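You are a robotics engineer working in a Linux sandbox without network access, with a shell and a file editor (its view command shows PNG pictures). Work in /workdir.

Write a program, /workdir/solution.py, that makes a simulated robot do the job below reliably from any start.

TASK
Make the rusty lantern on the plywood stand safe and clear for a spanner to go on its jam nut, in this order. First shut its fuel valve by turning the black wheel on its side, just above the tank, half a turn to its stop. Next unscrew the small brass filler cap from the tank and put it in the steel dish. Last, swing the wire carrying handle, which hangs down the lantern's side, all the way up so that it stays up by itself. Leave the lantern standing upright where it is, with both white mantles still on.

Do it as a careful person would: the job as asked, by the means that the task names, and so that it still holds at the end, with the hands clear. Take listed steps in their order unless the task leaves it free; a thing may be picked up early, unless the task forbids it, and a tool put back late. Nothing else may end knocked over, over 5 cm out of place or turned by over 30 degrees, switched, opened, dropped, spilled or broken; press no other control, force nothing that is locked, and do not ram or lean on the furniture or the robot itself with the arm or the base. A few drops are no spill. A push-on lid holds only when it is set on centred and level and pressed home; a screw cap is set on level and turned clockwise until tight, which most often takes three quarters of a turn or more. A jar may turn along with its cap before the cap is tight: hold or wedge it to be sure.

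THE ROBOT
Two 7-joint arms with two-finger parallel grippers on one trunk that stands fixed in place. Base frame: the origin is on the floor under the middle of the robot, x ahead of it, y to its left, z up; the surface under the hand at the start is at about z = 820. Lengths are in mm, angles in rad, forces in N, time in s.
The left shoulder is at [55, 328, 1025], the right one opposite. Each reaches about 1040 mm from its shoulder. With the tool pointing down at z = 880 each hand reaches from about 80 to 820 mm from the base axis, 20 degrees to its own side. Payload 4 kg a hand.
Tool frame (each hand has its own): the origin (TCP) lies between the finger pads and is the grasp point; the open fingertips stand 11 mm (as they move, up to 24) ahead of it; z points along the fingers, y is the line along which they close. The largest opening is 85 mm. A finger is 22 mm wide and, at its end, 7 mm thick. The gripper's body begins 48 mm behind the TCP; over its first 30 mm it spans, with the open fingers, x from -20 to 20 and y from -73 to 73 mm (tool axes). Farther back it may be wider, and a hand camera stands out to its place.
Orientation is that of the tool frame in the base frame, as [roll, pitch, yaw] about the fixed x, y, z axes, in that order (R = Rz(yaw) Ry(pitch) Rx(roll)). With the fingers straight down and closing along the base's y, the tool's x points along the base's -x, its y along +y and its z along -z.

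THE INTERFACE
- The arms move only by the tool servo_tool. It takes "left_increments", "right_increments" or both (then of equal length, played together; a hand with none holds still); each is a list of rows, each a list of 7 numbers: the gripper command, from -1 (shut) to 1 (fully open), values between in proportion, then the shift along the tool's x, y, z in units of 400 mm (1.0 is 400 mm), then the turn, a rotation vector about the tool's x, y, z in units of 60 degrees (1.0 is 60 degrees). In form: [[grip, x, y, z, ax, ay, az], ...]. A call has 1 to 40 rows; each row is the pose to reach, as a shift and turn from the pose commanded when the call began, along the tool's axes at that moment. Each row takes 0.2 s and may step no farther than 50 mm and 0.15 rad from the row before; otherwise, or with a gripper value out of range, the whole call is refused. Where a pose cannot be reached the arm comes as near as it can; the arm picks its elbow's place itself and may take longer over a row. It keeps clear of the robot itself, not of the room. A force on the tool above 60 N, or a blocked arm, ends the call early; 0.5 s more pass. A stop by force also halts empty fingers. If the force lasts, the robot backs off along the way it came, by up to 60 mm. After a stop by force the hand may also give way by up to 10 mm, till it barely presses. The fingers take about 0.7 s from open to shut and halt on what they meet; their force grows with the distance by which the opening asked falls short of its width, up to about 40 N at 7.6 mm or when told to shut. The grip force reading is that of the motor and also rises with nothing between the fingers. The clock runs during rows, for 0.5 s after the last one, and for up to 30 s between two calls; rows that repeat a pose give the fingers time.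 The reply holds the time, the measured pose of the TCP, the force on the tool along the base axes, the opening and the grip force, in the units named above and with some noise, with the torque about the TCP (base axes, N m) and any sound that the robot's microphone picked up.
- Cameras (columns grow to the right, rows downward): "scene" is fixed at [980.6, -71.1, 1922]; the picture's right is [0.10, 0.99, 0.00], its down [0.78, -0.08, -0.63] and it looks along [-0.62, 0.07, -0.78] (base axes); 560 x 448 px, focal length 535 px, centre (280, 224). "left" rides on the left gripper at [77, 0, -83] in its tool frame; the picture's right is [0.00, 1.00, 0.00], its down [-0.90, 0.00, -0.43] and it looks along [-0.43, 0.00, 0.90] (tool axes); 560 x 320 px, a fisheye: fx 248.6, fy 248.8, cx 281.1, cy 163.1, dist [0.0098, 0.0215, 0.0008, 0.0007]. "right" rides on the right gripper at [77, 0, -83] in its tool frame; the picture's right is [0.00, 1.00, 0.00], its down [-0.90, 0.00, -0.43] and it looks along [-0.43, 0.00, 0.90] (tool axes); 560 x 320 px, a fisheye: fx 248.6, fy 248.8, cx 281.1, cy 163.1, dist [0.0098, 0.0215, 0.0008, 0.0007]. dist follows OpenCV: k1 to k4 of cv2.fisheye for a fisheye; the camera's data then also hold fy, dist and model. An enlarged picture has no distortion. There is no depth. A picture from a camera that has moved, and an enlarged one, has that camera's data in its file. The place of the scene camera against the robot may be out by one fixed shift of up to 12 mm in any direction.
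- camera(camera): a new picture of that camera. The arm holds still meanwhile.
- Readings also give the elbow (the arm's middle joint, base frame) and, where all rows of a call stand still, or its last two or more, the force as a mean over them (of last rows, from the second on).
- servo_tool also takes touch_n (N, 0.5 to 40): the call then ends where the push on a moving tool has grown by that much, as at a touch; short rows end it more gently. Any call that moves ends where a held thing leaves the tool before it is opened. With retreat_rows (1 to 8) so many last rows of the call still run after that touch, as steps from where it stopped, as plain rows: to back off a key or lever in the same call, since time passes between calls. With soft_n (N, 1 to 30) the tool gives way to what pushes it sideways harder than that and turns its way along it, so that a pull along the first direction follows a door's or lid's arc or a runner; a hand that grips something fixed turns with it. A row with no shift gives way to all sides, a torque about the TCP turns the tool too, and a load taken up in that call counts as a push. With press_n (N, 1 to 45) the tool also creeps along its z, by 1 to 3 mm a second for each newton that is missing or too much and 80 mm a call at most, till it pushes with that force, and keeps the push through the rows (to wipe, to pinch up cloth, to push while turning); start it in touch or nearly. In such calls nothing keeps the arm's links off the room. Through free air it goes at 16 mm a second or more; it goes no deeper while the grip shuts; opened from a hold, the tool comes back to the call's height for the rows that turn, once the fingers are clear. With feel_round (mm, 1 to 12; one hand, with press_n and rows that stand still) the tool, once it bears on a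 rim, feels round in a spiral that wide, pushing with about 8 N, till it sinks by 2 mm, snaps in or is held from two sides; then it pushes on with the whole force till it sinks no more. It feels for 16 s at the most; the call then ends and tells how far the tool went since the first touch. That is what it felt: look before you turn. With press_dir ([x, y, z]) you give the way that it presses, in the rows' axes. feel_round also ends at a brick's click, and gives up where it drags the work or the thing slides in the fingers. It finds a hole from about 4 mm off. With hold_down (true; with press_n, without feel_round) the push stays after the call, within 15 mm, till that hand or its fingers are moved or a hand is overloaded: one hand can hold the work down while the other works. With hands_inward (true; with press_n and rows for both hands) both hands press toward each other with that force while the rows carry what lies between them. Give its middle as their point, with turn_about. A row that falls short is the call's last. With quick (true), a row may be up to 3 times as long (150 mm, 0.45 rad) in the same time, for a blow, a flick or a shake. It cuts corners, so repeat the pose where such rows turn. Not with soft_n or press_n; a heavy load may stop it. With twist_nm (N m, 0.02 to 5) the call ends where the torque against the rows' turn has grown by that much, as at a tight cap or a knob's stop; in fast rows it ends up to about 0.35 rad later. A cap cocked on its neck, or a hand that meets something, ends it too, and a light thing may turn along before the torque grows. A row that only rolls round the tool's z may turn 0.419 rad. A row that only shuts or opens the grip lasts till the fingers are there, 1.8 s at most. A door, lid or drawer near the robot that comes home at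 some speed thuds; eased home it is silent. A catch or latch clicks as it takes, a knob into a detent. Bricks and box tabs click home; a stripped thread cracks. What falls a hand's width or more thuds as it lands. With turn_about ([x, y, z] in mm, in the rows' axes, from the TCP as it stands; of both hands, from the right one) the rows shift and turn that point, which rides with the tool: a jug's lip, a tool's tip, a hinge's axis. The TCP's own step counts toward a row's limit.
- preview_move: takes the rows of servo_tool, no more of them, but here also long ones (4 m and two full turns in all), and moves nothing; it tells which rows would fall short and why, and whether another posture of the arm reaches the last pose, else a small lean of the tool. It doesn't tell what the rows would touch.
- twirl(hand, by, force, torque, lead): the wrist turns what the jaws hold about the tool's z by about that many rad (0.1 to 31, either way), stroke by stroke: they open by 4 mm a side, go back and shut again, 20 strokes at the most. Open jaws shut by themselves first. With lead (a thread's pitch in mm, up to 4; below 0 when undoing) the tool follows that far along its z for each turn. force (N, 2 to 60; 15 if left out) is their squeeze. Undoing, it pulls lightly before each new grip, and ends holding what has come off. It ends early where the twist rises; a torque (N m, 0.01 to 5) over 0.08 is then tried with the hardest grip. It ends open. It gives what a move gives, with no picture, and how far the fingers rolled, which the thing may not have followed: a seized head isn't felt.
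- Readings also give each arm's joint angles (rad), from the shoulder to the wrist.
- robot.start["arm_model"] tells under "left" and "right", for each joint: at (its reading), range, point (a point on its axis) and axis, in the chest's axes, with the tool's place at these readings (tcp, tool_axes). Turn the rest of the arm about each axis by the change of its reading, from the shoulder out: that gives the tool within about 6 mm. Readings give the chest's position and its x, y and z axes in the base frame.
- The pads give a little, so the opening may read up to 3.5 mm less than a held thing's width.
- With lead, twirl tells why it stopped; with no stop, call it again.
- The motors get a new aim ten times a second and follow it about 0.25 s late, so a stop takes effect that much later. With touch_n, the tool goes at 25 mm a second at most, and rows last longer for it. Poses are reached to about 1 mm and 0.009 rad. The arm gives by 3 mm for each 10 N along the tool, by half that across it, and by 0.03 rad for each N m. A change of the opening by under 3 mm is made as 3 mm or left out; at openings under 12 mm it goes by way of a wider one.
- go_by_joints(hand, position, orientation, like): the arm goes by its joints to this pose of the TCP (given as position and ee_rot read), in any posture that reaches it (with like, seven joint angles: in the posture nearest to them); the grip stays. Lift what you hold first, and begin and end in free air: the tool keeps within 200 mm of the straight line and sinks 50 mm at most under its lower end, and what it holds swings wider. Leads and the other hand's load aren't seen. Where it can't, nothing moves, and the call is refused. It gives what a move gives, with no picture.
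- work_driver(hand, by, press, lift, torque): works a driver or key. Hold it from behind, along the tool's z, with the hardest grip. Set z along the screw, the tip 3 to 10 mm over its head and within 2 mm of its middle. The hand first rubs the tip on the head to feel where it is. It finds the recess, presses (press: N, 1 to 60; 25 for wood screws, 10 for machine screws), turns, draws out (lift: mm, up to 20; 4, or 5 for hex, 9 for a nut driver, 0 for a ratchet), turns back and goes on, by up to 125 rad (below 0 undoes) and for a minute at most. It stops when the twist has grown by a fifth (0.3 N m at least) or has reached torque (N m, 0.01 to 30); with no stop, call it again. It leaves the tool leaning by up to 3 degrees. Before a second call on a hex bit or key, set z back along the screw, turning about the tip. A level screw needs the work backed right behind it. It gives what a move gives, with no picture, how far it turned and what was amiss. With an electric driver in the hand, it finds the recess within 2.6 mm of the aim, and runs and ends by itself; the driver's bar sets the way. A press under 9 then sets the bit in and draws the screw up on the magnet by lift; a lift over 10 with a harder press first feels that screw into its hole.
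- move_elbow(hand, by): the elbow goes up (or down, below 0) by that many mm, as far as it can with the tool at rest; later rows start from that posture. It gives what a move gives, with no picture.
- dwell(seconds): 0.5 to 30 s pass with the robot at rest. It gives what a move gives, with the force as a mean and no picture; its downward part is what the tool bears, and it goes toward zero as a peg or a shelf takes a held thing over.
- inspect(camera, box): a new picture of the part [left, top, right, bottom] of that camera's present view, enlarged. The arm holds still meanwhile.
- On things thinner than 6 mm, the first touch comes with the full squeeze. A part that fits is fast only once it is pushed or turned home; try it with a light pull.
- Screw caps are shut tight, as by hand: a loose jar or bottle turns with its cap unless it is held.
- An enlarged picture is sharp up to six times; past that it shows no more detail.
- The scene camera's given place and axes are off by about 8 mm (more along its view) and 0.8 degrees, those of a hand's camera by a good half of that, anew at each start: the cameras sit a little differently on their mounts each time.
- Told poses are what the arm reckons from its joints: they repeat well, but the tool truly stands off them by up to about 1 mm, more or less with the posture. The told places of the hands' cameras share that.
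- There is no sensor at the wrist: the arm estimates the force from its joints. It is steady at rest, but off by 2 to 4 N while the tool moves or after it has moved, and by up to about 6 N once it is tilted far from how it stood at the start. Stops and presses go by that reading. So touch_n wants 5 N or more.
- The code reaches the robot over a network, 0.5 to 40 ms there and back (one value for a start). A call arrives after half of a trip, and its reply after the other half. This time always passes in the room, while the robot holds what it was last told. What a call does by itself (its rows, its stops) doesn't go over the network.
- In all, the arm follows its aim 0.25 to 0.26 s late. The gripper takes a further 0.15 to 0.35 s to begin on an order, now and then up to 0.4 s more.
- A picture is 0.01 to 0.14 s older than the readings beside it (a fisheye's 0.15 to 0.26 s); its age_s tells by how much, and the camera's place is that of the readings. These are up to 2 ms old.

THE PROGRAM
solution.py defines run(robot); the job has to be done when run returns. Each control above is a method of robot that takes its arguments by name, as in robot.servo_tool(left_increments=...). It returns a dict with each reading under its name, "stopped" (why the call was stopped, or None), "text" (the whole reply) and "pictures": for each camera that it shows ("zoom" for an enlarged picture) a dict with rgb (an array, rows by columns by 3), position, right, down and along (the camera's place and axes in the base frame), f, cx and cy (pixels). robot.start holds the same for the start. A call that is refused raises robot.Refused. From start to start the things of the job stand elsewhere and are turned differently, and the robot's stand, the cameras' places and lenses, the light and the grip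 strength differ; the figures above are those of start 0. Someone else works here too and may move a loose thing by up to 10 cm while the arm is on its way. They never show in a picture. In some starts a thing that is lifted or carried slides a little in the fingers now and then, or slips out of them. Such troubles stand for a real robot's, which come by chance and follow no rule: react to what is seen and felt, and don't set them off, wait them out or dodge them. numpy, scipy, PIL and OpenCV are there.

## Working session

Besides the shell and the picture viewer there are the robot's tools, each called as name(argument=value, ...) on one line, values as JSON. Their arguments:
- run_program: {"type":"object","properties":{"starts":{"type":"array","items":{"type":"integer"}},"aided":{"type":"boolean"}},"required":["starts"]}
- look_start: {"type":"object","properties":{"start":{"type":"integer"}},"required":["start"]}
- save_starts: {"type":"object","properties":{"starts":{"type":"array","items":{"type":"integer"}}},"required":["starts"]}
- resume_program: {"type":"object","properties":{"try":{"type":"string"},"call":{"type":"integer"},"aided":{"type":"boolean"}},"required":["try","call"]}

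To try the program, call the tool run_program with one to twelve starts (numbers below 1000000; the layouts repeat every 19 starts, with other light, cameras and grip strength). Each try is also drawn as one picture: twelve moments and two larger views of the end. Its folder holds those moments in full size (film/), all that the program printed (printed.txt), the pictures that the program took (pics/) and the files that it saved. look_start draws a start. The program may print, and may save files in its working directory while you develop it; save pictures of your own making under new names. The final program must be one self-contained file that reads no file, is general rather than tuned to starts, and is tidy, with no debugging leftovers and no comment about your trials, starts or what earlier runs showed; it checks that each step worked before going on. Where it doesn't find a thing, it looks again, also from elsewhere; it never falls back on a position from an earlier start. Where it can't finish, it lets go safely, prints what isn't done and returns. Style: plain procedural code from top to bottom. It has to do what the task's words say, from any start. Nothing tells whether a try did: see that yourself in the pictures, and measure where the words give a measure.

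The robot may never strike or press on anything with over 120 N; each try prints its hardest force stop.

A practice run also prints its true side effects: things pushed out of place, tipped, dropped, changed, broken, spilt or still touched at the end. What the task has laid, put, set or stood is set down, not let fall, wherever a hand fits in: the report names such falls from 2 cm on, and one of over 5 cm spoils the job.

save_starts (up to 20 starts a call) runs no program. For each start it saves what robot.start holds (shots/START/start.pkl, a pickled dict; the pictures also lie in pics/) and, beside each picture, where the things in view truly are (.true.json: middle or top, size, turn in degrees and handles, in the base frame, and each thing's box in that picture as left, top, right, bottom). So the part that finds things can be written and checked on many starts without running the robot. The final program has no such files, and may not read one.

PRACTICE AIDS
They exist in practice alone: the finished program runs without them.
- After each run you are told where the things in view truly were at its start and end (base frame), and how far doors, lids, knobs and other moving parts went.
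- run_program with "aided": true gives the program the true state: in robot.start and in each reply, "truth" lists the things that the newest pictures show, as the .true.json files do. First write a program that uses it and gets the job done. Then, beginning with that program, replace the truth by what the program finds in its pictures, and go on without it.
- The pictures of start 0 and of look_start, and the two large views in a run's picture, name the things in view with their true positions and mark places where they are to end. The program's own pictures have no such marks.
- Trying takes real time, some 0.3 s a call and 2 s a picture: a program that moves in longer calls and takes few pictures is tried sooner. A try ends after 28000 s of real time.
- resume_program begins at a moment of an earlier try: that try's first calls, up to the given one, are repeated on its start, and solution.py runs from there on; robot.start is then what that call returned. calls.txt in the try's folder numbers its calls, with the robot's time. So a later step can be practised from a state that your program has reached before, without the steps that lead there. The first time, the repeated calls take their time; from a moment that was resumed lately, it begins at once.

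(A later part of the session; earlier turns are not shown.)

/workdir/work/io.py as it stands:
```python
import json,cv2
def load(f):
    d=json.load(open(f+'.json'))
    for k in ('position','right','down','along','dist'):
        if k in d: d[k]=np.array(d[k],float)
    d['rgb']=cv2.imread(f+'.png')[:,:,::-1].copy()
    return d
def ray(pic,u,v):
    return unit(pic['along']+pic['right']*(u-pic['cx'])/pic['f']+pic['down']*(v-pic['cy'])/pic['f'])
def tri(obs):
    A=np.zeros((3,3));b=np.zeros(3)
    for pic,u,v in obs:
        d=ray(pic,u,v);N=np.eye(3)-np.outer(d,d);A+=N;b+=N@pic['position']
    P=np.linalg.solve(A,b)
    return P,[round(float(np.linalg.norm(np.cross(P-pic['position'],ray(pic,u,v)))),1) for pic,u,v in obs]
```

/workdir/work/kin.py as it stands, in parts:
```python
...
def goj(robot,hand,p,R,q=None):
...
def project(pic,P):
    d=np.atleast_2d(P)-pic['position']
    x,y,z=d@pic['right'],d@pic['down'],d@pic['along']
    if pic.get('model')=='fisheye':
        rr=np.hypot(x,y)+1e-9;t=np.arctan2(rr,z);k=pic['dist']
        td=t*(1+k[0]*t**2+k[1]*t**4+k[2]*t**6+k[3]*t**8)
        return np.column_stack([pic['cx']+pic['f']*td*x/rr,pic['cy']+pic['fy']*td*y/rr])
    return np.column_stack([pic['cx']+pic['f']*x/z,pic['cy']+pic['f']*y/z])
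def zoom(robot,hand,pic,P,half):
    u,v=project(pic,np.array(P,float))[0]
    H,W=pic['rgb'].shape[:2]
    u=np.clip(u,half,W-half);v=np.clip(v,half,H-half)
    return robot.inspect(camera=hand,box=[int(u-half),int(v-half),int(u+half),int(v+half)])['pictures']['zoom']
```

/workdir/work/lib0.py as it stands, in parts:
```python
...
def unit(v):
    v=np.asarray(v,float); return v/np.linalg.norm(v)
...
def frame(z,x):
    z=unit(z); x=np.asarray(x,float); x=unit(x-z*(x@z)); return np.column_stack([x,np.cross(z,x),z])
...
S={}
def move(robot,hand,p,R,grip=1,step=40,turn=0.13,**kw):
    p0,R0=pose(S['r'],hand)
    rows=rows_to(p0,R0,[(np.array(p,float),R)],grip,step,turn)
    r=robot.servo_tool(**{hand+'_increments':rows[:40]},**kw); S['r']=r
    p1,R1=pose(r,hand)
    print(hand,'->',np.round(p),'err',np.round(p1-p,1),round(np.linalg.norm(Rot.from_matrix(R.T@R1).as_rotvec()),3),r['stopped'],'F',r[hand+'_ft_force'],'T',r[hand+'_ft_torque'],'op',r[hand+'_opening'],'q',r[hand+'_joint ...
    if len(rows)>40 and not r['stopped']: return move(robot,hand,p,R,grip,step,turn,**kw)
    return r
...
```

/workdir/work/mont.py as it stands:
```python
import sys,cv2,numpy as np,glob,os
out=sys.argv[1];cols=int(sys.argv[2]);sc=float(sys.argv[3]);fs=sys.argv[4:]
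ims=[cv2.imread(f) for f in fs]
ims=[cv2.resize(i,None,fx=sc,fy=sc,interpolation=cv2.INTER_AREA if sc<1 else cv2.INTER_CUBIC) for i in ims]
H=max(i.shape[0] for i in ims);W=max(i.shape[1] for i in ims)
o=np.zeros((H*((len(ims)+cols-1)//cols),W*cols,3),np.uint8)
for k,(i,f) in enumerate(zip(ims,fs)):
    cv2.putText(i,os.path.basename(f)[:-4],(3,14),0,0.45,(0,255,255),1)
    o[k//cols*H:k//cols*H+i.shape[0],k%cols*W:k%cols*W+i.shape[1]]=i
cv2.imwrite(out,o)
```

run_program(starts=[0], aided=true)

```text
start 0: the program ran to its end; ended at 21 s after 11 calls; force stops 0; side effects: none; picture: runs/005_start0/film.png
truly, at the start (base frame, mm): fuel valve wheel middle [604.0, 74.0, 989.0], turned to 180.0 degrees (shut 0.0, open 180.0); pressure lantern middle [590.0, 150.0, 1052.0], turned -90.0 degrees; parts dish top [300.0, -294.0, 834.0], turned 110.0 degrees; lantern bail middle [620.0, 108.0, 1003.0], turned to -0.0 degrees (shut 0.0, open 160.0); lantern mantle middle [601.0, 174.0, 1089.0], turned -90.0 degrees; filler cap middle [513.0, 147.0, 968.0], turned -90.0 degrees; looped generator tube middle [580.0, 146.0, 1069.0], turned -90.0 degrees; steel parts dish middle [300.0, -294.0, 841.0], turned 110.0 degrees; lantern mantle middle [601.0, 131.0, 1088.0], turned -90.0 degrees; generator jam nut middle [592.0, 144.0, 1023.0], turned to 0.0 degrees (shut 0.0, open 1440.0); pump plunger middle [480.0, -250.0, 830.0], slid to 0.0 (shut 0.0, open 90.0); lighter trigger middle [524.0, -259.0, 829.0], slid to -0.0 (shut 0.0, open 9.0); brass hand pump middle [480.0, -180.0, 830.0], turned 90.0 degrees; long gas lighter middle [536.0, -283.0, 829.0], turned -90.0 degrees; hard foam pad middle [630.0, 372.0, 840.0], turned -90.0 degrees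; wire brush middle [400.0, -570.0, 840.0], turned -82.0 degrees
truly, at the end (base frame, mm): fuel valve wheel middle [605.0, 74.0, 989.0], turned to 166.6 degrees (shut 0.0, open 180.0); pressure lantern middle [590.0, 151.0, 1052.0], turned -90.0 degrees; parts dish top [300.0, -294.0, 834.0], turned 110.0 degrees; lantern bail middle [621.0, 109.0, 1003.0], turned to -0.0 degrees (shut 0.0, open 160.0); five-sixteenths spanner middle [670.0, 54.0, 887.0], turned 18.0 degrees; generator jam nut middle [592.0, 144.0, 1023.0], turned to -0.0 degrees (shut 0.0, open 1440.0); lantern mantle middle [601.0, 131.0, 1088.0], turned -90.0 degrees; looped generator tube middle [580.0, 147.0, 1069.0], turned -90.0 degrees; right mantle holder middle [602.0, 130.0, 1112.0], turned to 0.0 degrees (shut 0.0, open 8.0); filler cap middle [514.0, 147.0, 968.0], turned -90.0 degrees; plywood work stand middle [600.0, 131.0, 852.0], turned -84.0 degrees; lantern mantle middle [601.0, 175.0, 1089.0], turned -90.0 degrees; glue drip tile middle [760.0, -80.0, 823.0], turned -78.0 degrees; cable tie tail middle [795.0, 165.0, 989.0], turned to -0.0 degrees (shut 0.0, open -80.0); glue gun middle [792.0, 122.0, 892.0], turned -90.0 degrees; glue gun trigger middle [792.0, 142.0, 877.0], turned to -0.0 degrees (shut 0.0, open 16.0)
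truly, parts that move: fuel valve wheel turns from 0 (shut) to 180 (open) degrees: 180 at the start, 166.4 to 180 on the way, 166.6 at the end; lantern bail turns from 0 (shut) to 160 (open) degrees: -0 at the start, -0 to -0 on the way, -0 at the end; generator jam nut turns from 0 (shut) to 1440 (open) degrees: 0 at the start, 0 to 0 on the way, -0 at the end; pump plunger slides from 0 (shut) to 90 (open) mm: 0 at the start, 0 to 0 on the way, 0 at the end; lighter trigger slides from 0 (shut) to 9 (open) mm: -0 at the start, -0 to -0 on the way, -0 at the end; cable tie tail turns from 0 (shut) to -80 (open) degrees: -0 at the start, -0 to -0 on the way, -0 at the end; glue gun trigger turns from 0 (shut) to 16 (open) degrees: -0 at the start, -0 to -0 on the way, -0 at the end; stove case handle turns from 0 (shut) to 90 (open) degrees: -0 at the start, -0 to -0 on the way, -0 at the end
0.0, 1052.0] None -90.0 0
     lantern bail [620.0, 108.0, 1003.0] -0.0 None None
     filler cap [513.0, 147.0, 968.0] None -90.0 0
right -> [605.  58. 989.] err [-0.6 -0.   0.2] 0.003 None F [2.9, 0.4, 1.9] T [-0.33, -0.05, 0.55] op 42.4 q [-0.293, 1.278, -0.901, 1.377, 2.168, -0.925, 0.806] elb [442.0, -454.0, 1151.2]
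     fuel valve wheel [604.0, 74.0, 989.0] 180.0 None None
     pressure lantern [590.0, 150.0, 1052.0] None -90.0 0
     lantern bail [620.0, 108.0, 1003.0] -0.0 None None
     filler cap [513.0, 147.0, 968.0] None -90.0 0
  t 17.6 stop None F [2.4, -1.8, 6.8] T [-0.12, 0.52, 0.77] op 34.1 gf 39.4
     fuel valve wheel [604.0, 74.0, 989.0] 177.8 None None
     pressure lantern [590.0, 150.0, 1052.0] None -90.0 0
     lantern bail [620.0, 108.0, 1003.0] -0.0 None None
     filler cap [513.0, 147.0, 968.0] None -90.0 0
right -> [605.  58. 989.] err [-1.6  0.6  3.5] 0.259 stopped in row 3 (right hand): the torque grew by the amount asked; the commanded pose is now the measured one F [2.6, -0.5, 3.8] T [-0.59, -0.02, 0.69] op 32.8 q [-0.286, 1.269, -0.881, 1.379, 2.14, -0.944, 0.733] elb [441.9, -451.2, 1155.1]
time_s: 18.7
left_position: [373.5, 335.4, 1129.4]
left_ee_rot: [-3.142, 0.0, 3.14]
left_ft_force: [2.0, -1.0, -0.7]
left_ft_torque: [0.32, 0.44, 0.0]
left_opening: 85.3
left_grip_force: 0.1
left_joint angles: [-1.861, -0.255, -1.456, 1.567, -0.255, 1.604, -2.74]
left_elbow: [81.8, 218.9, 1430.0]
right_position: [603.2, 58.6, 992.5]
right_ee_rot: [1.562, -0.003, -3.087]
right_ft_force: [2.6, -0.5, 3.8]
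right_ft_torque: [-0.59, -0.02, 0.69]
right_opening: 32.8
right_grip_force: 40.3
right_joint angles: [-0.286, 1.269, -0.881, 1.379, 2.14, -0.944, 0.733]
right_elbow: [441.9, -451.2, 1155.1]
right joints allow a turn about the tool's z of: [3.84, -2.793]
chest position: [0.1, 0.2, 1025.1]
chest axes: [[1.0, 0.0, 0.0], [0.0, 1.0, 0.0], [0.0, 0.0, 1.0]]
stopped in row 3 (right hand): the torque grew by the amount asked; the commanded pose is now the measured one
  t 20.1 stop None F [3.2, -0.2, 1.9] T [-0.31, -0.01, 0.67] op 42.4 gf 0.1
right -> [607. -11. 992.] err [-0.2 -0.5  0.4] 0.002 None F [3.0, 0.7, 1.3] T [-0.2, 0.09, 0.55] op 42.4 q [-0.403, 1.25, -0.848, 1.391, 2.197, -1.054, 0.703] elb [423.0, -493.1, 1162.1]
     fuel valve wheel [605.0, 74.0, 989.0] 166.6 None None
     pressure lantern [590.0, 151.0, 1052.0] None -90.0 0
     lantern bail [621.0, 109.0, 1003.0] -0.0 None None
     filler cap [514.0, 147.0, 968.0] None -90.0 0
```

```bash
cd /workdir && cat runs/005_start0/printed.txt | head -14; python3 work/mont.py work/m.png 2 1.4 $(ls runs/005_start0/pics/*right.png | tail -4)
```

```text
goj right [609. -36. 989.] [-0.37  1.13 -0.66  1.48  1.99 -1.14 -0.74]
    9.8 None [609.5, -35.3, 989.1] [-0.344, 1.164, -0.616, 1.384, 2.037, -1.227, -0.791] [420.0, -466.1, 1194.9]
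right -> [607.   4. 989.] err [ 0.4 -1.1 -0.2] 0.002 None F [2.4, -0.2, 1.3] T [-0.27, -0.02, 0.49] op 42.4 q [-0.379, 1.26, -0.862, 1.382, 2.204, -1.021, 0.791] elb [428.1, -484.9, 1158.0]
     fuel valve wheel [604.0, 74.0, 989.0] 180.0 None None
     pressure lantern [590.0, 150.0, 1052.0] None -90.0 0
     lantern bail [620.0, 108.0, 1003.0] -0.0 None None
     filler cap [513.0, 147.0, 968.0] None -90.0 0
right -> [605.  58. 989.] err [-0.6 -0.   0.2] 0.003 None F [2.9, 0.4, 1.9] T [-0.33, -0.05, 0.55] op 42.4 q [-0.293, 1.278, -0.901, 1.377, 2.168, -0.925, 0.806] elb [442.0, -454.0, 1151.2]
     fuel valve wheel [604.0, 74.0, 989.0] 180.0 None None
     pressure lantern [590.0, 150.0, 1052.0] None -90.0 0
     lantern bail [620.0, 108.0, 1003.0] -0.0 None None
     filler cap [513.0, 147.0, 968.0] None -90.0 0
```

View /workdir/work/m.png

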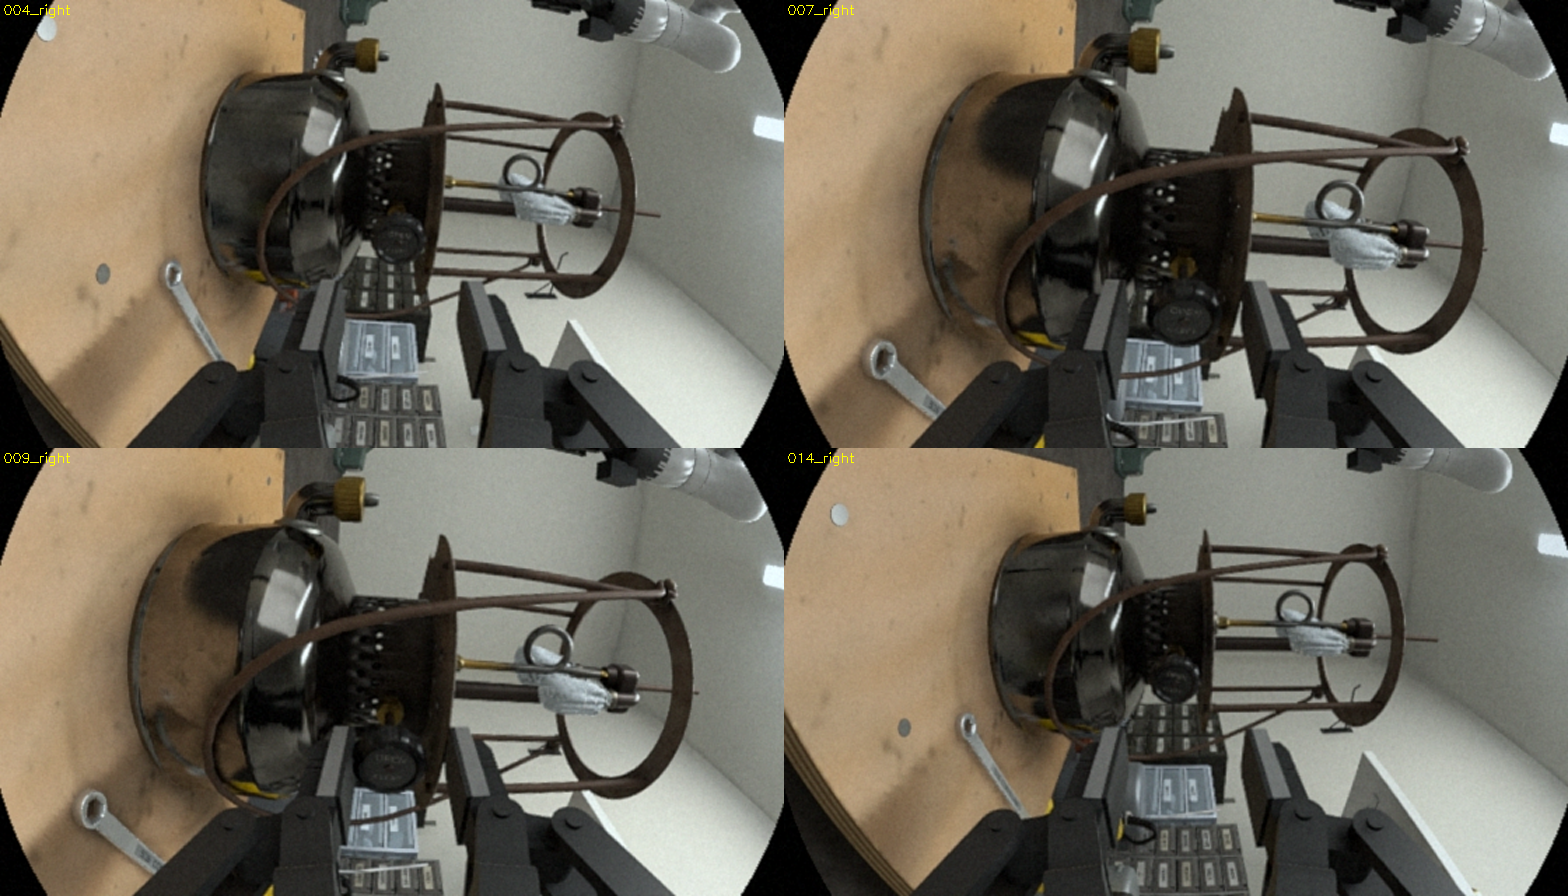

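```bash
cd /workdir && cat > work/t2.py <<'E'
exec(open('work/lib0.py').read());exec(open('work/kin.py').read());exec(open('work/io.py').read())
from scipy.optimize import least_squares
np.set_printoptions(precision=1,suppress=True,linewidth=200)
P={n:load(f'runs/004_start0/pics/{n:03d}_zoom') for n in (4,5,8,9,13,14,18,19,22,23)}
raw={4:3,5:3,8:7,9:7,13:12,14:12,18:17,19:17,22:21,23:21}
for n in P:
    h='right' if n<15 else 'left'
    r=load(f'runs/004_start0/pics/{raw[n]:03d}_{h}')
    P[n]['A']=np.column_stack([r['right'],r['down'],r['along']]);P[n]['h']=int(n>15)
C=np.array([600,150,0])
obs=dict(nip=[(4,192,367),(8,154,332),(14,140,257),(19,316,267),(23,293,249)],ear=[(4,190,224),(8,133,51),(13,219,209),(18,442,131)],
 ear2=[(8,402,85),(22,156,136)],
 wheel=[(4,291,411),(5,294,317),(8,294,369),(9,299,334),(13,343,405)],
 postA=[(4,324,376),(5,406,188),(8,347,312),(9,485,135),(13,355,358)],
 postB=[(5,18,116),(13,230,381),(14,272,178),(19,378,14),(23,190,42)],
 postC=[(18,232,320),(22,329,358),(14,186,24)],
 notch1=[(19,254,138),(23,238,128),(14,163,130)],notch2=[(19,76,176),(23,171,204),(14,137,76)],
 nut=[(5,242,22),(14,371,50),(13,268,333),(18,298,252),(8,274,267),(4,275,330)])
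names=list(obs)
def fix(p,x):
    q=dict(p);c=x[6*p['h']:6*p['h']+6];A=p['A']
    q['position']=p['position']+A@c[:3];D=Rot.from_rotvec(A@c[3:]/1000).as_matrix()
    for k in('right','down','along'): q[k]=D@p[k]
    return q
def res(x):
    o=[x[:12]/np.tile([4,4,4,7,7,7],2)*1.0]
    for i,k in enumerate(names):
        X=x[12+3*i:15+3*i]
        for n,u,v in obs[k]: o.append((project(fix(P[n],x),X)[0]-[u,v])/2)
    o.append((x[12:15]-[513,147,977])/0.5)
    return np.concatenate(o)
x0=np.r_[np.zeros(12),np.concatenate([tri([(P[n],u,v) for n,u,v in obs[k]])[0] for k in names])]
s=least_squares(res,x0,loss='soft_l1');x=s.x
print(x[:12]);print(s.fun)
for i,k in enumerate(names):
    X=x[12+3*i:15+3*i]-C;print(k,X,round(np.hypot(*X[:2]),1),round(np.degrees(np.arctan2(X[1],X[0])),1))
np.save('work/cal0.npy',x[:12])
E
python3 work/t2.py
```

```text
[-1.   1.4 -2.  13.4  1.3  3.5 -5.1 -3.2  3.9 -1.   5.1 -1.9]
[-0.3  0.4 -0.5  1.9  0.2  0.5 -1.3 -0.8  1.  -0.1  0.7 -0.3 -0.3 -0.5  1.7 -0.6 -0.7  0.4 -0.6 -0.5  0.7  0.3 -1.4 -1.3  0.1  0.4  0.6  0.  -0.1  0.1 -0.1 -1.7 -0.1  1.5 -0.4  0.8 -0.2 -0.8  0.9
  0.2 -0.   0.1  0.5  1.3 -0.5  0.   0.8  0.2 -0.1  1.2 -0.2 -0.5 -0.4  1.   1.5 -1.9 -0.3  0.   0.3  0.1  1.3 -0.1  0.3  1.8  0.3 -0.1 -0.1  0.3 -0.1 -0.1  0.   0.2 -1.  -0.7 -1.3  0.7 -0.5  0.2
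 -0.  -0.8 -0.1  1.6 -0.  -0.2 -0.2  0.6 -0.7 -0.1  0.4 -1.4  0.7  0.4  0.2 -0.9  0.3 -1.3  0. ]
nip [-86.8  -3.6 977. ] 86.9 -177.6
ear [ -67.3  -38.7 1123.8] 77.6 -150.1
ear2 [  71.    35.  1123.9] 79.2 26.2
wheel [  5.5 -82.1 986. ] 82.3 -86.2
postA [  31.5  -65.4 1008.8] 72.6 -64.3
postB [ -60.4  -33.4 1009.2] 69.0 -151.1
postC [ -30.6   60.  1010.6] 67.4 117.0
notch1 [ -71.8    5.6 1009.1] 72.0 175.6
notch2 [ -61.4   38.2 1008.6] 72.3 148.2
nut [  -6.4   -7.7 1020. ] 10.0 -129.9
```

```bash
cd /workdir && cat work/lib0.py work/kin.py > solution.py; cat >> solution.py <<'E'
def run(robot):
    S['r']=robot.start
    C=np.array([600,150,0.])
    R0=frame([0,1,0],[0,0,1])
    def Rr(R,t): return R@Rot.from_rotvec([0,0,np.radians(t)]).as_matrix()
    def shot(hand,zs):
        pic=robot.camera(camera=hand)['pictures'][hand]
        for P,h in zs: zoom(robot,hand,pic,C+P,h)
    Z=[([0,0,1040],140),([4,-76,989],40),([-87,-3,968],40)]
    goj(robot,'right',C+[4,-190,1000],R0,np.array([-0.37,1.13,-0.66,1.48,1.99,-1.14,-0.74]))
    shot('right',Z)
    move(robot,'right',C+[4,-190,1000],Rr(R0,90));shot('right',Z)
    move(robot,'right',C+[4,-190,1000],Rr(R0,0))
    move(robot,'right',C+[4,-190,1000],Rr(R0,-90));shot('right',Z)
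    move(robot,'right',C+[-120,-150,1000],Rr(frame([.6,.8,-.15],[0,0,1]),-90));shot('right',Z)
    move(robot,'right',C+[-140,-120,1100],Rr(frame([.7,.7,-.5],[0,0,1]),0));shot('right',Z)
    move(robot,'right',C+[-150,-40,1040],Rr(frame([.7,.2,-.7],[0,0,1]),0));shot('right',Z)
    move(robot,'right',C+[-130,-60,1200],Rr(frame([.7,.2,-.7],[0,0,1]),0));shot('right',Z)
    move(robot,'right',C+[-20,-170,1180],Rr(frame([.1,.8,-.5],[0,0,1]),0));shot('right',Z)
    move(robot,'right',C+[80,-170,1020],Rr(frame([-.4,.9,-.2],[0,0,1]),0));shot('right',Z)
E
```

```text
(no output)
```

run_program(starts=[0])

```text
start 0: the program ran to its end; ended at 35 s after 46 calls; force stops 0; side effects: none; picture: runs/006_start0/film.png
truly, at the start (base frame, mm): fuel valve wheel middle [604.0, 74.0, 989.0], turned to 180.0 degrees (shut 0.0, open 180.0); pressure lantern middle [590.0, 150.0, 1052.0], turned -90.0 degrees; parts dish top [300.0, -294.0, 834.0], turned 110.0 degrees; lantern bail middle [620.0, 108.0, 1003.0], turned to -0.0 degrees (shut 0.0, open 160.0); lantern mantle middle [601.0, 174.0, 1089.0], turned -90.0 degrees; filler cap middle [513.0, 147.0, 968.0], turned -90.0 degrees; looped generator tube middle [580.0, 146.0, 1069.0], turned -90.0 degrees; steel parts dish middle [300.0, -294.0, 841.0], turned 110.0 degrees; lantern mantle middle [601.0, 131.0, 1088.0], turned -90.0 degrees; generator jam nut middle [592.0, 144.0, 1023.0], turned to 0.0 degrees (shut 0.0, open 1440.0); pump plunger middle [480.0, -250.0, 830.0], slid to 0.0 (shut 0.0, open 90.0); lighter trigger middle [524.0, -259.0, 829.0], slid to -0.0 (shut 0.0, open 9.0); brass hand pump middle [480.0, -180.0, 830.0], turned 90.0 degrees; long gas lighter middle [536.0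, -283.0, 829.0], turned -90.0 degrees; hard foam pad middle [630.0, 372.0, 840.0], turned -90.0 degrees; wire brush middle [400.0, -570.0, 840.0], turned -82.0 degrees
truly, at the end (base frame, mm): fuel valve wheel middle [604.0, 74.0, 989.0], turned to 180.0 degrees (shut 0.0, open 180.0); pressure lantern middle [590.0, 150.0, 1052.0], turned -90.0 degrees; parts dish top [300.0, -294.0, 834.0], turned 110.0 degrees; lantern bail middle [620.0, 108.0, 1003.0], turned to -0.0 degrees (shut 0.0, open 160.0); right mantle holder middle [601.0, 129.0, 1112.0], turned to -0.0 degrees (shut 0.0, open 8.0); lantern mantle middle [601.0, 131.0, 1088.0], turned -90.0 degrees; looped generator tube middle [580.0, 146.0, 1069.0], turned -90.0 degrees; lantern mantle middle [601.0, 174.0, 1089.0], turned -90.0 degrees; filler cap middle [513.0, 147.0, 968.0], turned -90.0 degrees; five-sixteenths spanner middle [670.0, 54.0, 887.0], turned 18.0 degrees; cable tie tail middle [795.0, 165.0, 989.0], turned to -0.0 degrees (shut 0.0, open -80.0); plywood work stand middle [600.0, 131.0, 852.0], turned -84.0 degrees; hard foam pad middle [630.0, 372.0, 840.0], turned -90.0 degrees; stove case handle middle [846.0, 94.0, 927.0], turned to -0.0 degrees (shut 0.0, open 90.0); hood nut middle [681.0, 278.0, 890.0], turned -90.0 degrees; brass hand pump middle [480.0, -180.0, 830.0], turned 90.0 degrees
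truly, parts that move: fuel valve wheel turns from 0 (shut) to 180 (open) degrees: 180 at the start, 180 to 180 on the way, 180 at the end; lantern bail turns from 0 (shut) to 160 (open) degrees: -0 at the start, -0 to -0 on the way, -0 at the end; generator jam nut turns from 0 (shut) to 1440 (open) degrees: 0 at the start, 0 to 0 on the way, 0 at the end; pump plunger slides from 0 (shut) to 90 (open) mm: 0 at the start, 0 to 0 on the way, 0 at the end; lighter trigger slides from 0 (shut) to 9 (open) mm: -0 at the start, -0 to -0 on the way, -0 at the end; cable tie tail turns from 0 (shut) to -80 (open) degrees: -0 at the start, -0 to -0 on the way, -0 at the end; right mantle holder turns from 0 (shut) to 8 (open) degrees: -0 at the start, -0 to -0 on the way, -0 at the end; left mantle holder turns from 0 (shut) to 8 (open) degrees: 0 at the start, 0 to 0 on the way, 0 at the end
goj right [ 604.  -40. 1000.] [-0.37  1.13 -0.66  1.48  1.99 -1.14 -0.74]
    11.0 None [604.0, -39.8, 999.9] [-0.38, 1.124, -0.637, 1.471, 1.99, -1.173, -0.742] [408.0, -476.1, 1209.9]
right -> [ 604.  -40. 1000.] err [-0.2  0.4 -0.1] 0.005 None F [2.3, 0.4, 1.9] T [-0.36, -0.02, 0.54] op 85.3 q [-0.279, 1.063, -0.435, 1.475, 1.854, -1.309, -2.269] elb [411.0, -435.9, 1232.0]
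right -> [ 604.  -40. 1000.] err [ 0.1 -0.9  0.3] 0.003 None F [2.6, 0.6, 1.6] T [-0.24, 0.02, 0.53] op 85.3 q [-0.368, 1.115, -0.607, 1.47, 1.97, -1.197, -0.733] elb [409.0, -471.1, 1213.1]
right -> [ 604.  -40. 1000.] err [ 0.   0.4 -0.2] 0.007 None F [2.9, -1.3, 1.6] T [-0.34, 0.06, 0.59] op 85.3 q [-0.473, 1.206, -0.843, 1.477, 2.154, -1.028, 0.757] elb [405.0, -515.0, 1179.0]
right -> [ 480.    0. 1000.] err [ 0.6 -1.1 -0.2] 0.008 None F [1.4, 0.8, 1.3] T [-0.34, 0.19, 0.2] op 85.3 q [-0.244, 0.852, -0.817, 2.478, 0.407, -1.141, 2.11] elb [363.0, -412.9, 1305.0]
right -> [ 460.   30. 1100.] err [-0.1 -0.1  0.3] 0.006 None F [2.2, 1.7, -0.2] T [-0.41, 0.16, 0.23] op 85.3 q [-0.511, 0.421, -1.511, 2.196, -0.934, -0.454, 1.178] elb [198.9, -421.0, 1412.1]
right -> [ 450.  110. 1040.] err [-0.1  0.3  0.1] 0.002 None F [-0.7, 0.9, 1.1] T [-0.3, 0.09, 0.01] op 85.3 q [0.466, 0.574, -1.026, 1.733, -1.716, -1.143, 1.375] elb [264.0, -237.1, 1381.1]
right -> [ 470.   90. 1200.] err [-0.7 -0.3 -0.4] 0.002 None F [0.5, 1.9, -0.1] T [-0.37, 0.05, -0.13] op 85.3 q [0.323, 0.431, -1.175, 1.389, -1.979, -1.297, 1.85] elb [225.1, -285.0, 1408.9]
right -> [ 580.  -20. 1180.] err [-15.8  16.3   2.7] 0.167 None F [1.0, -0.9, 0.0] T [-0.13, 0.07, 0.35] op 85.3 q [-0.209, 1.403, -2.492, 1.461, -1.609, -1.513, 3.061] elb [462.0, -432.8, 1099.0]
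right -> [ 680.  -20. 1020.] err [-115.    17.   162.4] 0.799 None F [1.7, 0.2, 0.6] T [-0.17, 0.13, 0.32] op 85.3 q [-0.141, 1.447, -2.597, 1.463, -1.518, -1.616, 3.058] elb [470.0, -406.1, 1080.0]
```

```bash
cd /workdir && Z=($(ls runs/006_start0/pics/*zoom.png)); python3 work/mont.py work/m.png 3 0.9 ${Z[0]} ${Z[3]} ${Z[6]} ${Z[9]} ${Z[12]} ${Z[15]} ${Z[18]} ${Z[21]} ${Z[10]}; echo ${Z[@]}
```

```text
runs/006_start0/pics/004_zoom.png runs/006_start0/pics/005_zoom.png runs/006_start0/pics/006_zoom.png runs/006_start0/pics/009_zoom.png runs/006_start0/pics/010_zoom.png runs/006_start0/pics/011_zoom.png runs/006_start0/pics/016_zoom.png runs/006_start0/pics/017_zoom.png runs/006_start0/pics/018_zoom.png runs/006_start0/pics/022_zoom.png runs/006_start0/pics/023_zoom.png runs/006_start0/pics/024_zoom.png runs/006_start0/pics/027_zoom.png runs/006_start0/pics/028_zoom.png runs/006_start0/pics/029_zoom.png runs/006_start0/pics/033_zoom.png runs/006_start0/pics/034_zoom.png runs/006_start0/pics/035_zoom.png runs/006_start0/pics/038_zoom.png runs/006_start0/pics/039_zoom.png runs/006_start0/pics/040_zoom.png runs/006_start0/pics/044_zoom.png runs/006_start0/pics/045_zoom.png runs/006_start0/pics/046_zoom.png runs/006_start0/pics/049_zoom.png runs/006_start0/pics/050_zoom.png runs/006_start0/pics/051_zoom.png
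```

View /workdir/work/m.png

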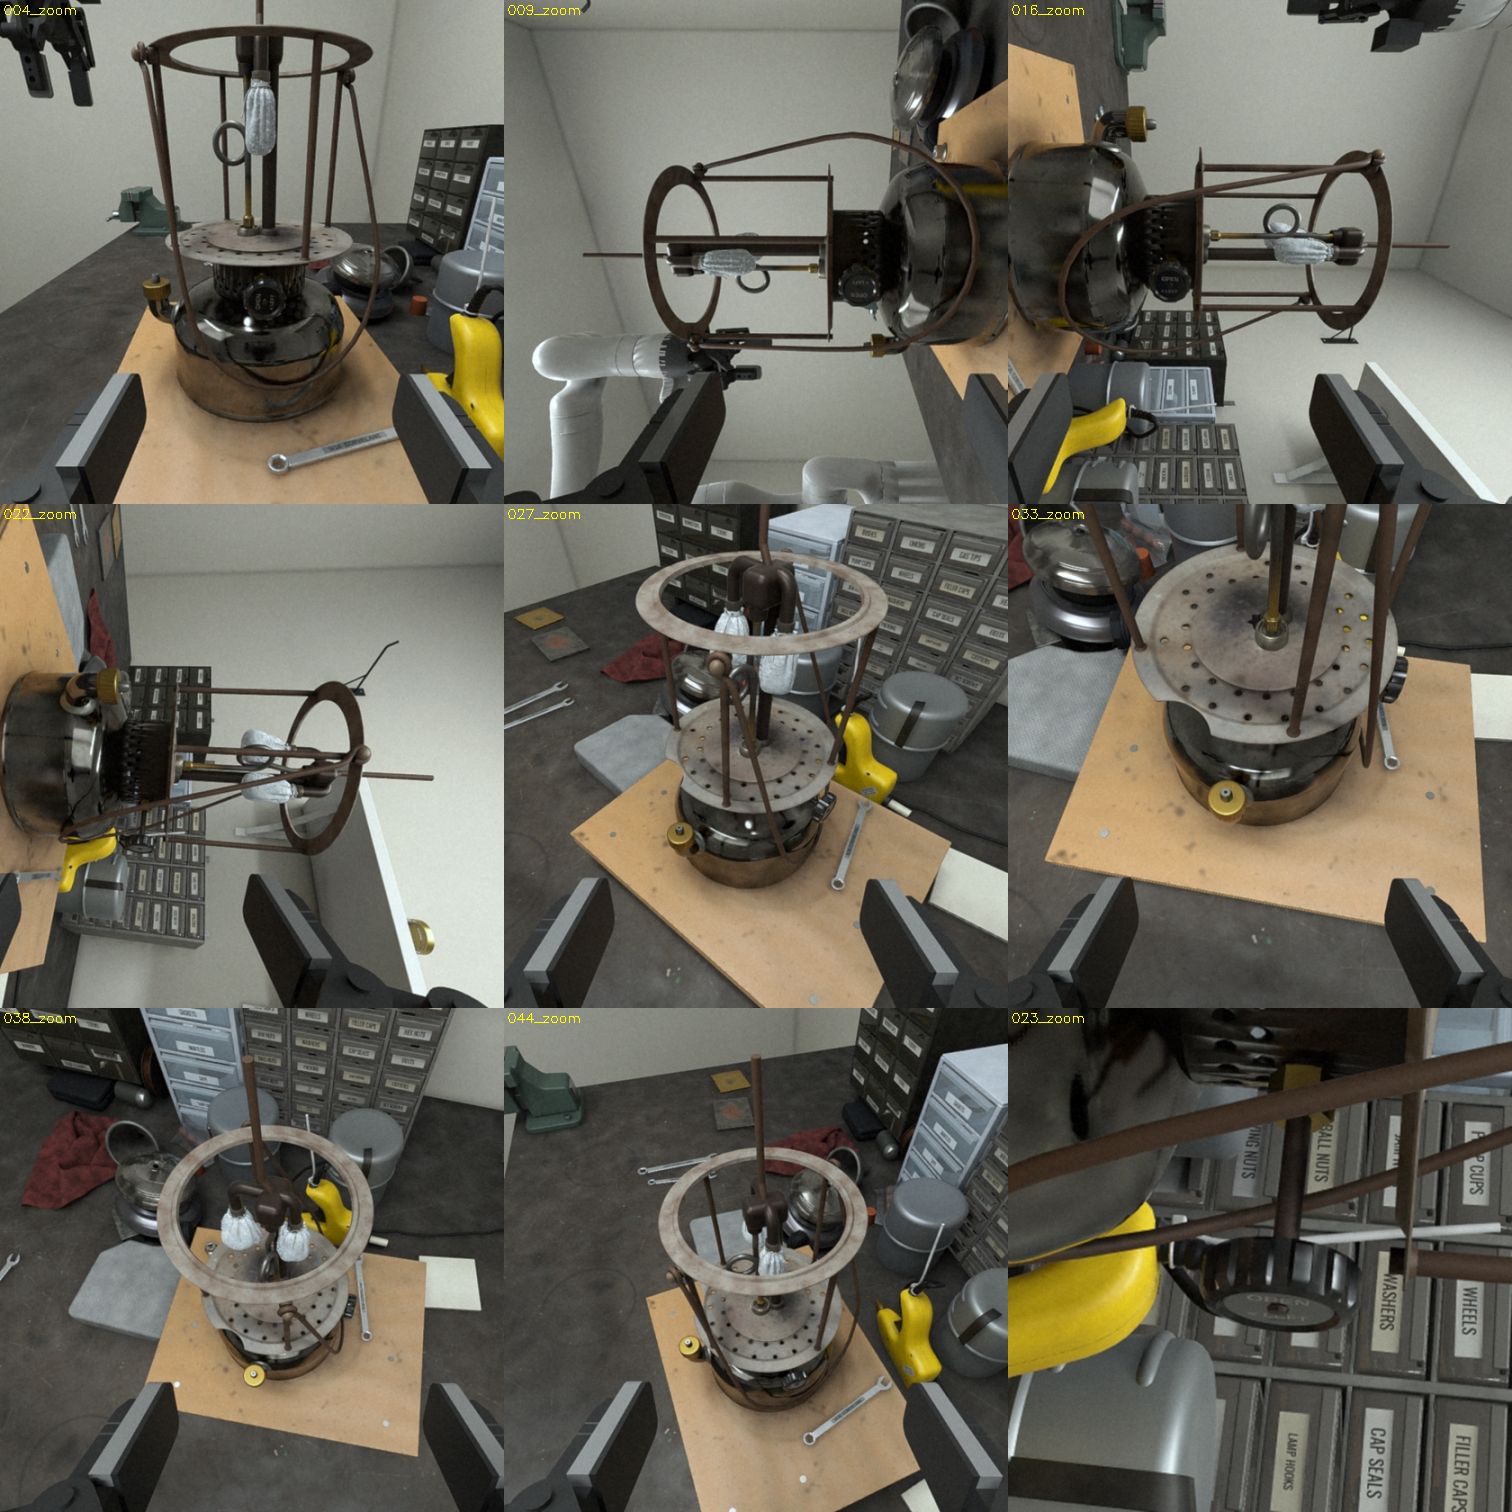

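```bash
cd /workdir && cat > work/t3.py <<'E'
exec(open('work/lib0.py').read());exec(open('work/kin.py').read());exec(open('work/io.py').read())
from scipy.optimize import least_squares
from scipy.ndimage import map_coordinates,gaussian_filter
from scipy.interpolate import CubicSpline
import glob,pickle,sys
np.set_printoptions(precision=2,suppress=True,linewidth=200)
pics=[]
for run in ('006_start0','004_start0'):
    for f in sorted(glob.glob(f'runs/{run}/pics/*.json')):
        f=f[:-5]
        if f.endswith('true'): continue
        if f.endswith('right') or f.endswith('left'): r=load(f);h=int(f.endswith('left'))
        if f.endswith('zoom'):
            p=load(f);p['A']=np.column_stack([r['right'],r['down'],r['along']]);p['h']=h;p['name']=f
            im=cv2.GaussianBlur(np.sqrt(p['rgb'].astype(np.float32)*255),(0,0),1.0)
            p['im']=im;pics.append(p)
C=np.array([600,150,0.])
def fix(p,x):
    q=dict(p);c=x[6*p['h']:6*p['h']+6];A=p['A']
    q['position']=p['position']+A@c[:3];D=Rot.from_rotvec(A@c[3:]/1000).as_matrix()
    for k in('right','down','along'): q[k]=D@p[k]
    return q
G=dict(rz=1127,ro=73,ri=60,pz=1009,pr=72.5,dz=1012,dr=44,tz=886,tr=70,pa=26.3,pb=69,pt=68,rodx=0,rody=0,
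  capx=-87,capy=-3,capz=970,capr=11,wx=4.3,wy=-82,wz=989,wr=9.5,ba=27.3,bl=21,bz=1122,
  b0=77,b1=76,b2=76.5,b3=76,b4=73,b5=58,b6=30,apex=218,ox=0,oy=0,pox=0,poy=0)
keys=list(G)
def circ(c,r,a0=0,a1=360,n=40):
    a=np.radians(np.linspace(a0,a1,n,endpoint=False))
    return np.column_stack([c[0]+r*np.cos(a),c[1]+r*np.sin(a),a*0+c[2]]),np.column_stack([-np.sin(a),np.cos(a),a*0])
def line(a,b,n):
    a=np.array(a,float);b=np.array(b,float);return a+np.linspace(0,1,n)[:,None]*(b-a),np.tile(unit(b-a),(n,1))
def model(g):
    parts=[(circ([g['ox'],g['oy'],g['rz']],g['ro']),0),(circ([g['ox'],g['oy'],g['rz']],g['ri']),0),(circ([g['pox'],g['poy'],g['pz']],g['pr'],180,505),0),(circ([0,0,g['dz']],g['dr'],n=24),0),(circ([0,0,g['tz']],g['tr']),0),
      (circ([g['capx'],g['capy'],g['capz']],g['capr'],n=16),0)]
    for k in range(4):
        a=np.radians(g['pa']+90*k);u=np.array([np.cos(a),np.sin(a),0])
        parts.append((line(u*g['pb']+[0,0,1016],u*g['pt']+[0,0,1118],10),2.1))
    parts.append((line([g['rodx'],g['rody'],1160],[g['rodx'],g['rody'],1215],8),2.3))
    P,Tn=circ([0,0,0],g['wr'],n=16);parts.append(((P[:,[0,2,1]]+[g['wx'],g['wy'],g['wz']],Tn[:,[0,2,1]]),0))
    a=np.radians(g['ba']);h=np.array([np.cos(a),np.sin(a),0]);o=np.array([h[1],-h[0],0]);l=np.radians(g['bl']);d=o*np.sin(l)-np.array([0,0,np.cos(l)])
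    t=[10,45,80,115,150,185,210];s=[g['b%d'%i] for i in range(7)]
    K=np.array([[-b,a] for a,b in zip(t,s)]+[[0,g['apex']]]+[[b,a] for a,b in zip(t,s)][::-1])
    cs=CubicSpline(np.arange(15),K);u=np.linspace(0,14,57);B=np.array([h,d])
    Tn=cs(u,1)@B
    parts.append(((cs(u)@B+[0,0,g['bz']],Tn/np.linalg.norm(Tn,axis=1)[:,None]),2.1))
    return np.vstack([p[0][0] for p in parts])+C,np.vstack([p[0][1] for p in parts]),np.concatenate([np.full(len(p[0][0]),p[1]) for p in parts]),np.concatenate([np.full(len(p[0][0]),i) for i,p in enumerate(parts)])
def visible(q,P):
    e=q['position'];ok=np.ones(len(P),bool)
    for z,r in [(1009,70),(990,36),(960,50),(945,64),(930,67),(915,67),(900,67),(892,67),(889,67.5)]:
        t=(z-P[:,2])/(e[2]-P[:,2]+1e-9);X=P+t[:,None]*(e-P)
        ok&=~((t>0)&(t<1)&(np.abs(P[:,2]-z)>1.5)&(np.hypot(X[:,0]-C[0],X[:,1]-C[1])<r))
    return ok
def match(q,P,Tn,rad,sig):
    uv=project(q,P);t=project(q,P+Tn)-uv;tl=np.linalg.norm(t,axis=1);t/=tl[:,None];n=np.column_stack([-t[:,1],t[:,0]])
    dep=(P-q['position'])@q['along'];sc=q['f']/dep
    ok=visible(q,P)&(dep>30)&(uv.min(1)>10)&(uv.max(1)<550)&(tl>0.4*sc)
    off=np.linspace(-3,3,49)[None]*(sig*sc)[:,None]
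    def grad(o):
        X=(uv[:,None]+n[:,None]*o[...,None]-0.5).astype(np.float32);d=n[:,None].astype(np.float32);tt=t[:,None].astype(np.float32)
        g=0
        for k in(-2,0,2):
            a=X+d+k*tt;b=X-d+k*tt
            g=g+cv2.remap(q['im'],a[...,0],a[...,1],cv2.INTER_LINEAR)-cv2.remap(q['im'],b[...,0],b[...,1],cv2.INTER_LINEAR)
        return np.linalg.norm(g,axis=2)/3
    w=(rad*sc)[:,None]
    S=np.sqrt(grad(off-w)*grad(off+w))
    pk=np.zeros_like(S,bool);pk[:,1:-1]=(S[:,1:-1]>=S[:,2:])&(S[:,1:-1]>S[:,:-2])
    sco=pk*S/(S+15)*np.exp(-np.linspace(-3,3,49)**2/4)
    j=sco.argmax(1);i=np.arange(len(P))
    ok&=(S[i,j]>8)&(sco[i,j]>0)
    return np.where(ok)[0],(uv+n*off[i,j][:,None])[ok],n[ok],sc[ok]
if __name__=='__main__':
  x=np.r_[np.load('work/cal0.npy'),[G[k] for k in keys]];x0=x.copy()
  for sig in (3,3,2,2,1.5,1.5,1,1,.7,.7):
    P,Tn,rad,idx=model(dict(zip(keys,x[12:])))
    M=[match(fix(p,x),P,Tn,rad,sig) for p in pics]
    def res(x):
        P=model(dict(zip(keys,x[12:])))[0]
        o=[x[:12]/np.tile([4,4,4,7,7,7],2)*.3,(x[12:]-x0[12:])*.1]
        for p,(i,uv,n,sc) in zip(pics,M): o.append(((project(fix(p,x),P[i])-uv)*n).sum(1)/sc)
        return np.concatenate(o)
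    s=least_squares(res,x,loss='cauchy',f_scale=sig/2,max_nfev=6);x=s.x
    print(sig,len(s.fun),np.median(np.abs(s.fun)))
  print(x[:12]);print({k:round(float(v),1) for k,v in zip(keys,x[12:])})
  pickle.dump(x,open('work/geo.pkl','wb'))
  P=model(dict(zip(keys,x[12:])))[0]
  for k,p in enumerate(pics):
    im=p['rgb'][:,:,::-1].copy();q=fix(p,x)
    for u,v in project(q,P[visible(q,P)]): cv2.circle(im,(int(u*4-2),int(v*4-2)),6,(0,255,0),-1,cv2.LINE_AA,2)
    cv2.imwrite(f'work/ov{k:02d}.png',im)
E
time python3 work/t3.py; python3 work/mont.py work/m.png 3 0.9 work/ov{00,03,06,09,12,15,01,10,14}.png
```

```text
3 4544 1.0028854957854658
3 4569 0.8772150273912308
2 4495 0.7284721441079183
2 4514 0.7204575314109577
1.5 4453 0.6272407845031206
1.5 4478 0.6045401058133346
1 4353 0.5372705299268171
1 4352 0.5305828778513034
0.7 4155 0.4643239117436331
0.7 4140 0.448426391780586
[-3.45 -2.28  4.99  3.07  0.01  5.45 -6.25 -2.29 11.57  2.69 10.22  1.28]
{'rz': 1124.5, 'ro': 71.2, 'ri': 56.4, 'pz': 1008.3, 'pr': 72.6, 'dz': 1009.2, 'dr': 43.6, 'tz': 879.0, 'tr': 71.6, 'pa': 27.0, 'pb': 67.4, 'pt': 66.7, 'rodx': 0.4, 'rody': -0.8, 'capx': -86.7, 'capy': -2.9, 'capz': 969.6, 'capr': 10.7, 'wx': 2.4, 'wy': -82.4, 'wz': 988.7, 'wr': 9.3, 'ba': 25.4, 'bl': 20.3, 'bz': 1125.4, 'b0': 73.9, 'b1': 74.1, 'b2': 75.0, 'b3': 75.1, 'b4': 73.0, 'b5': 61.2, 'b6': 35.2, 'apex': 218.8, 'ox': 0.1, 'oy': -0.1, 'pox': -0.0, 'poy': -0.5}
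real	0m16.743s
user	0m21.624s
sys	0m0.496s
```

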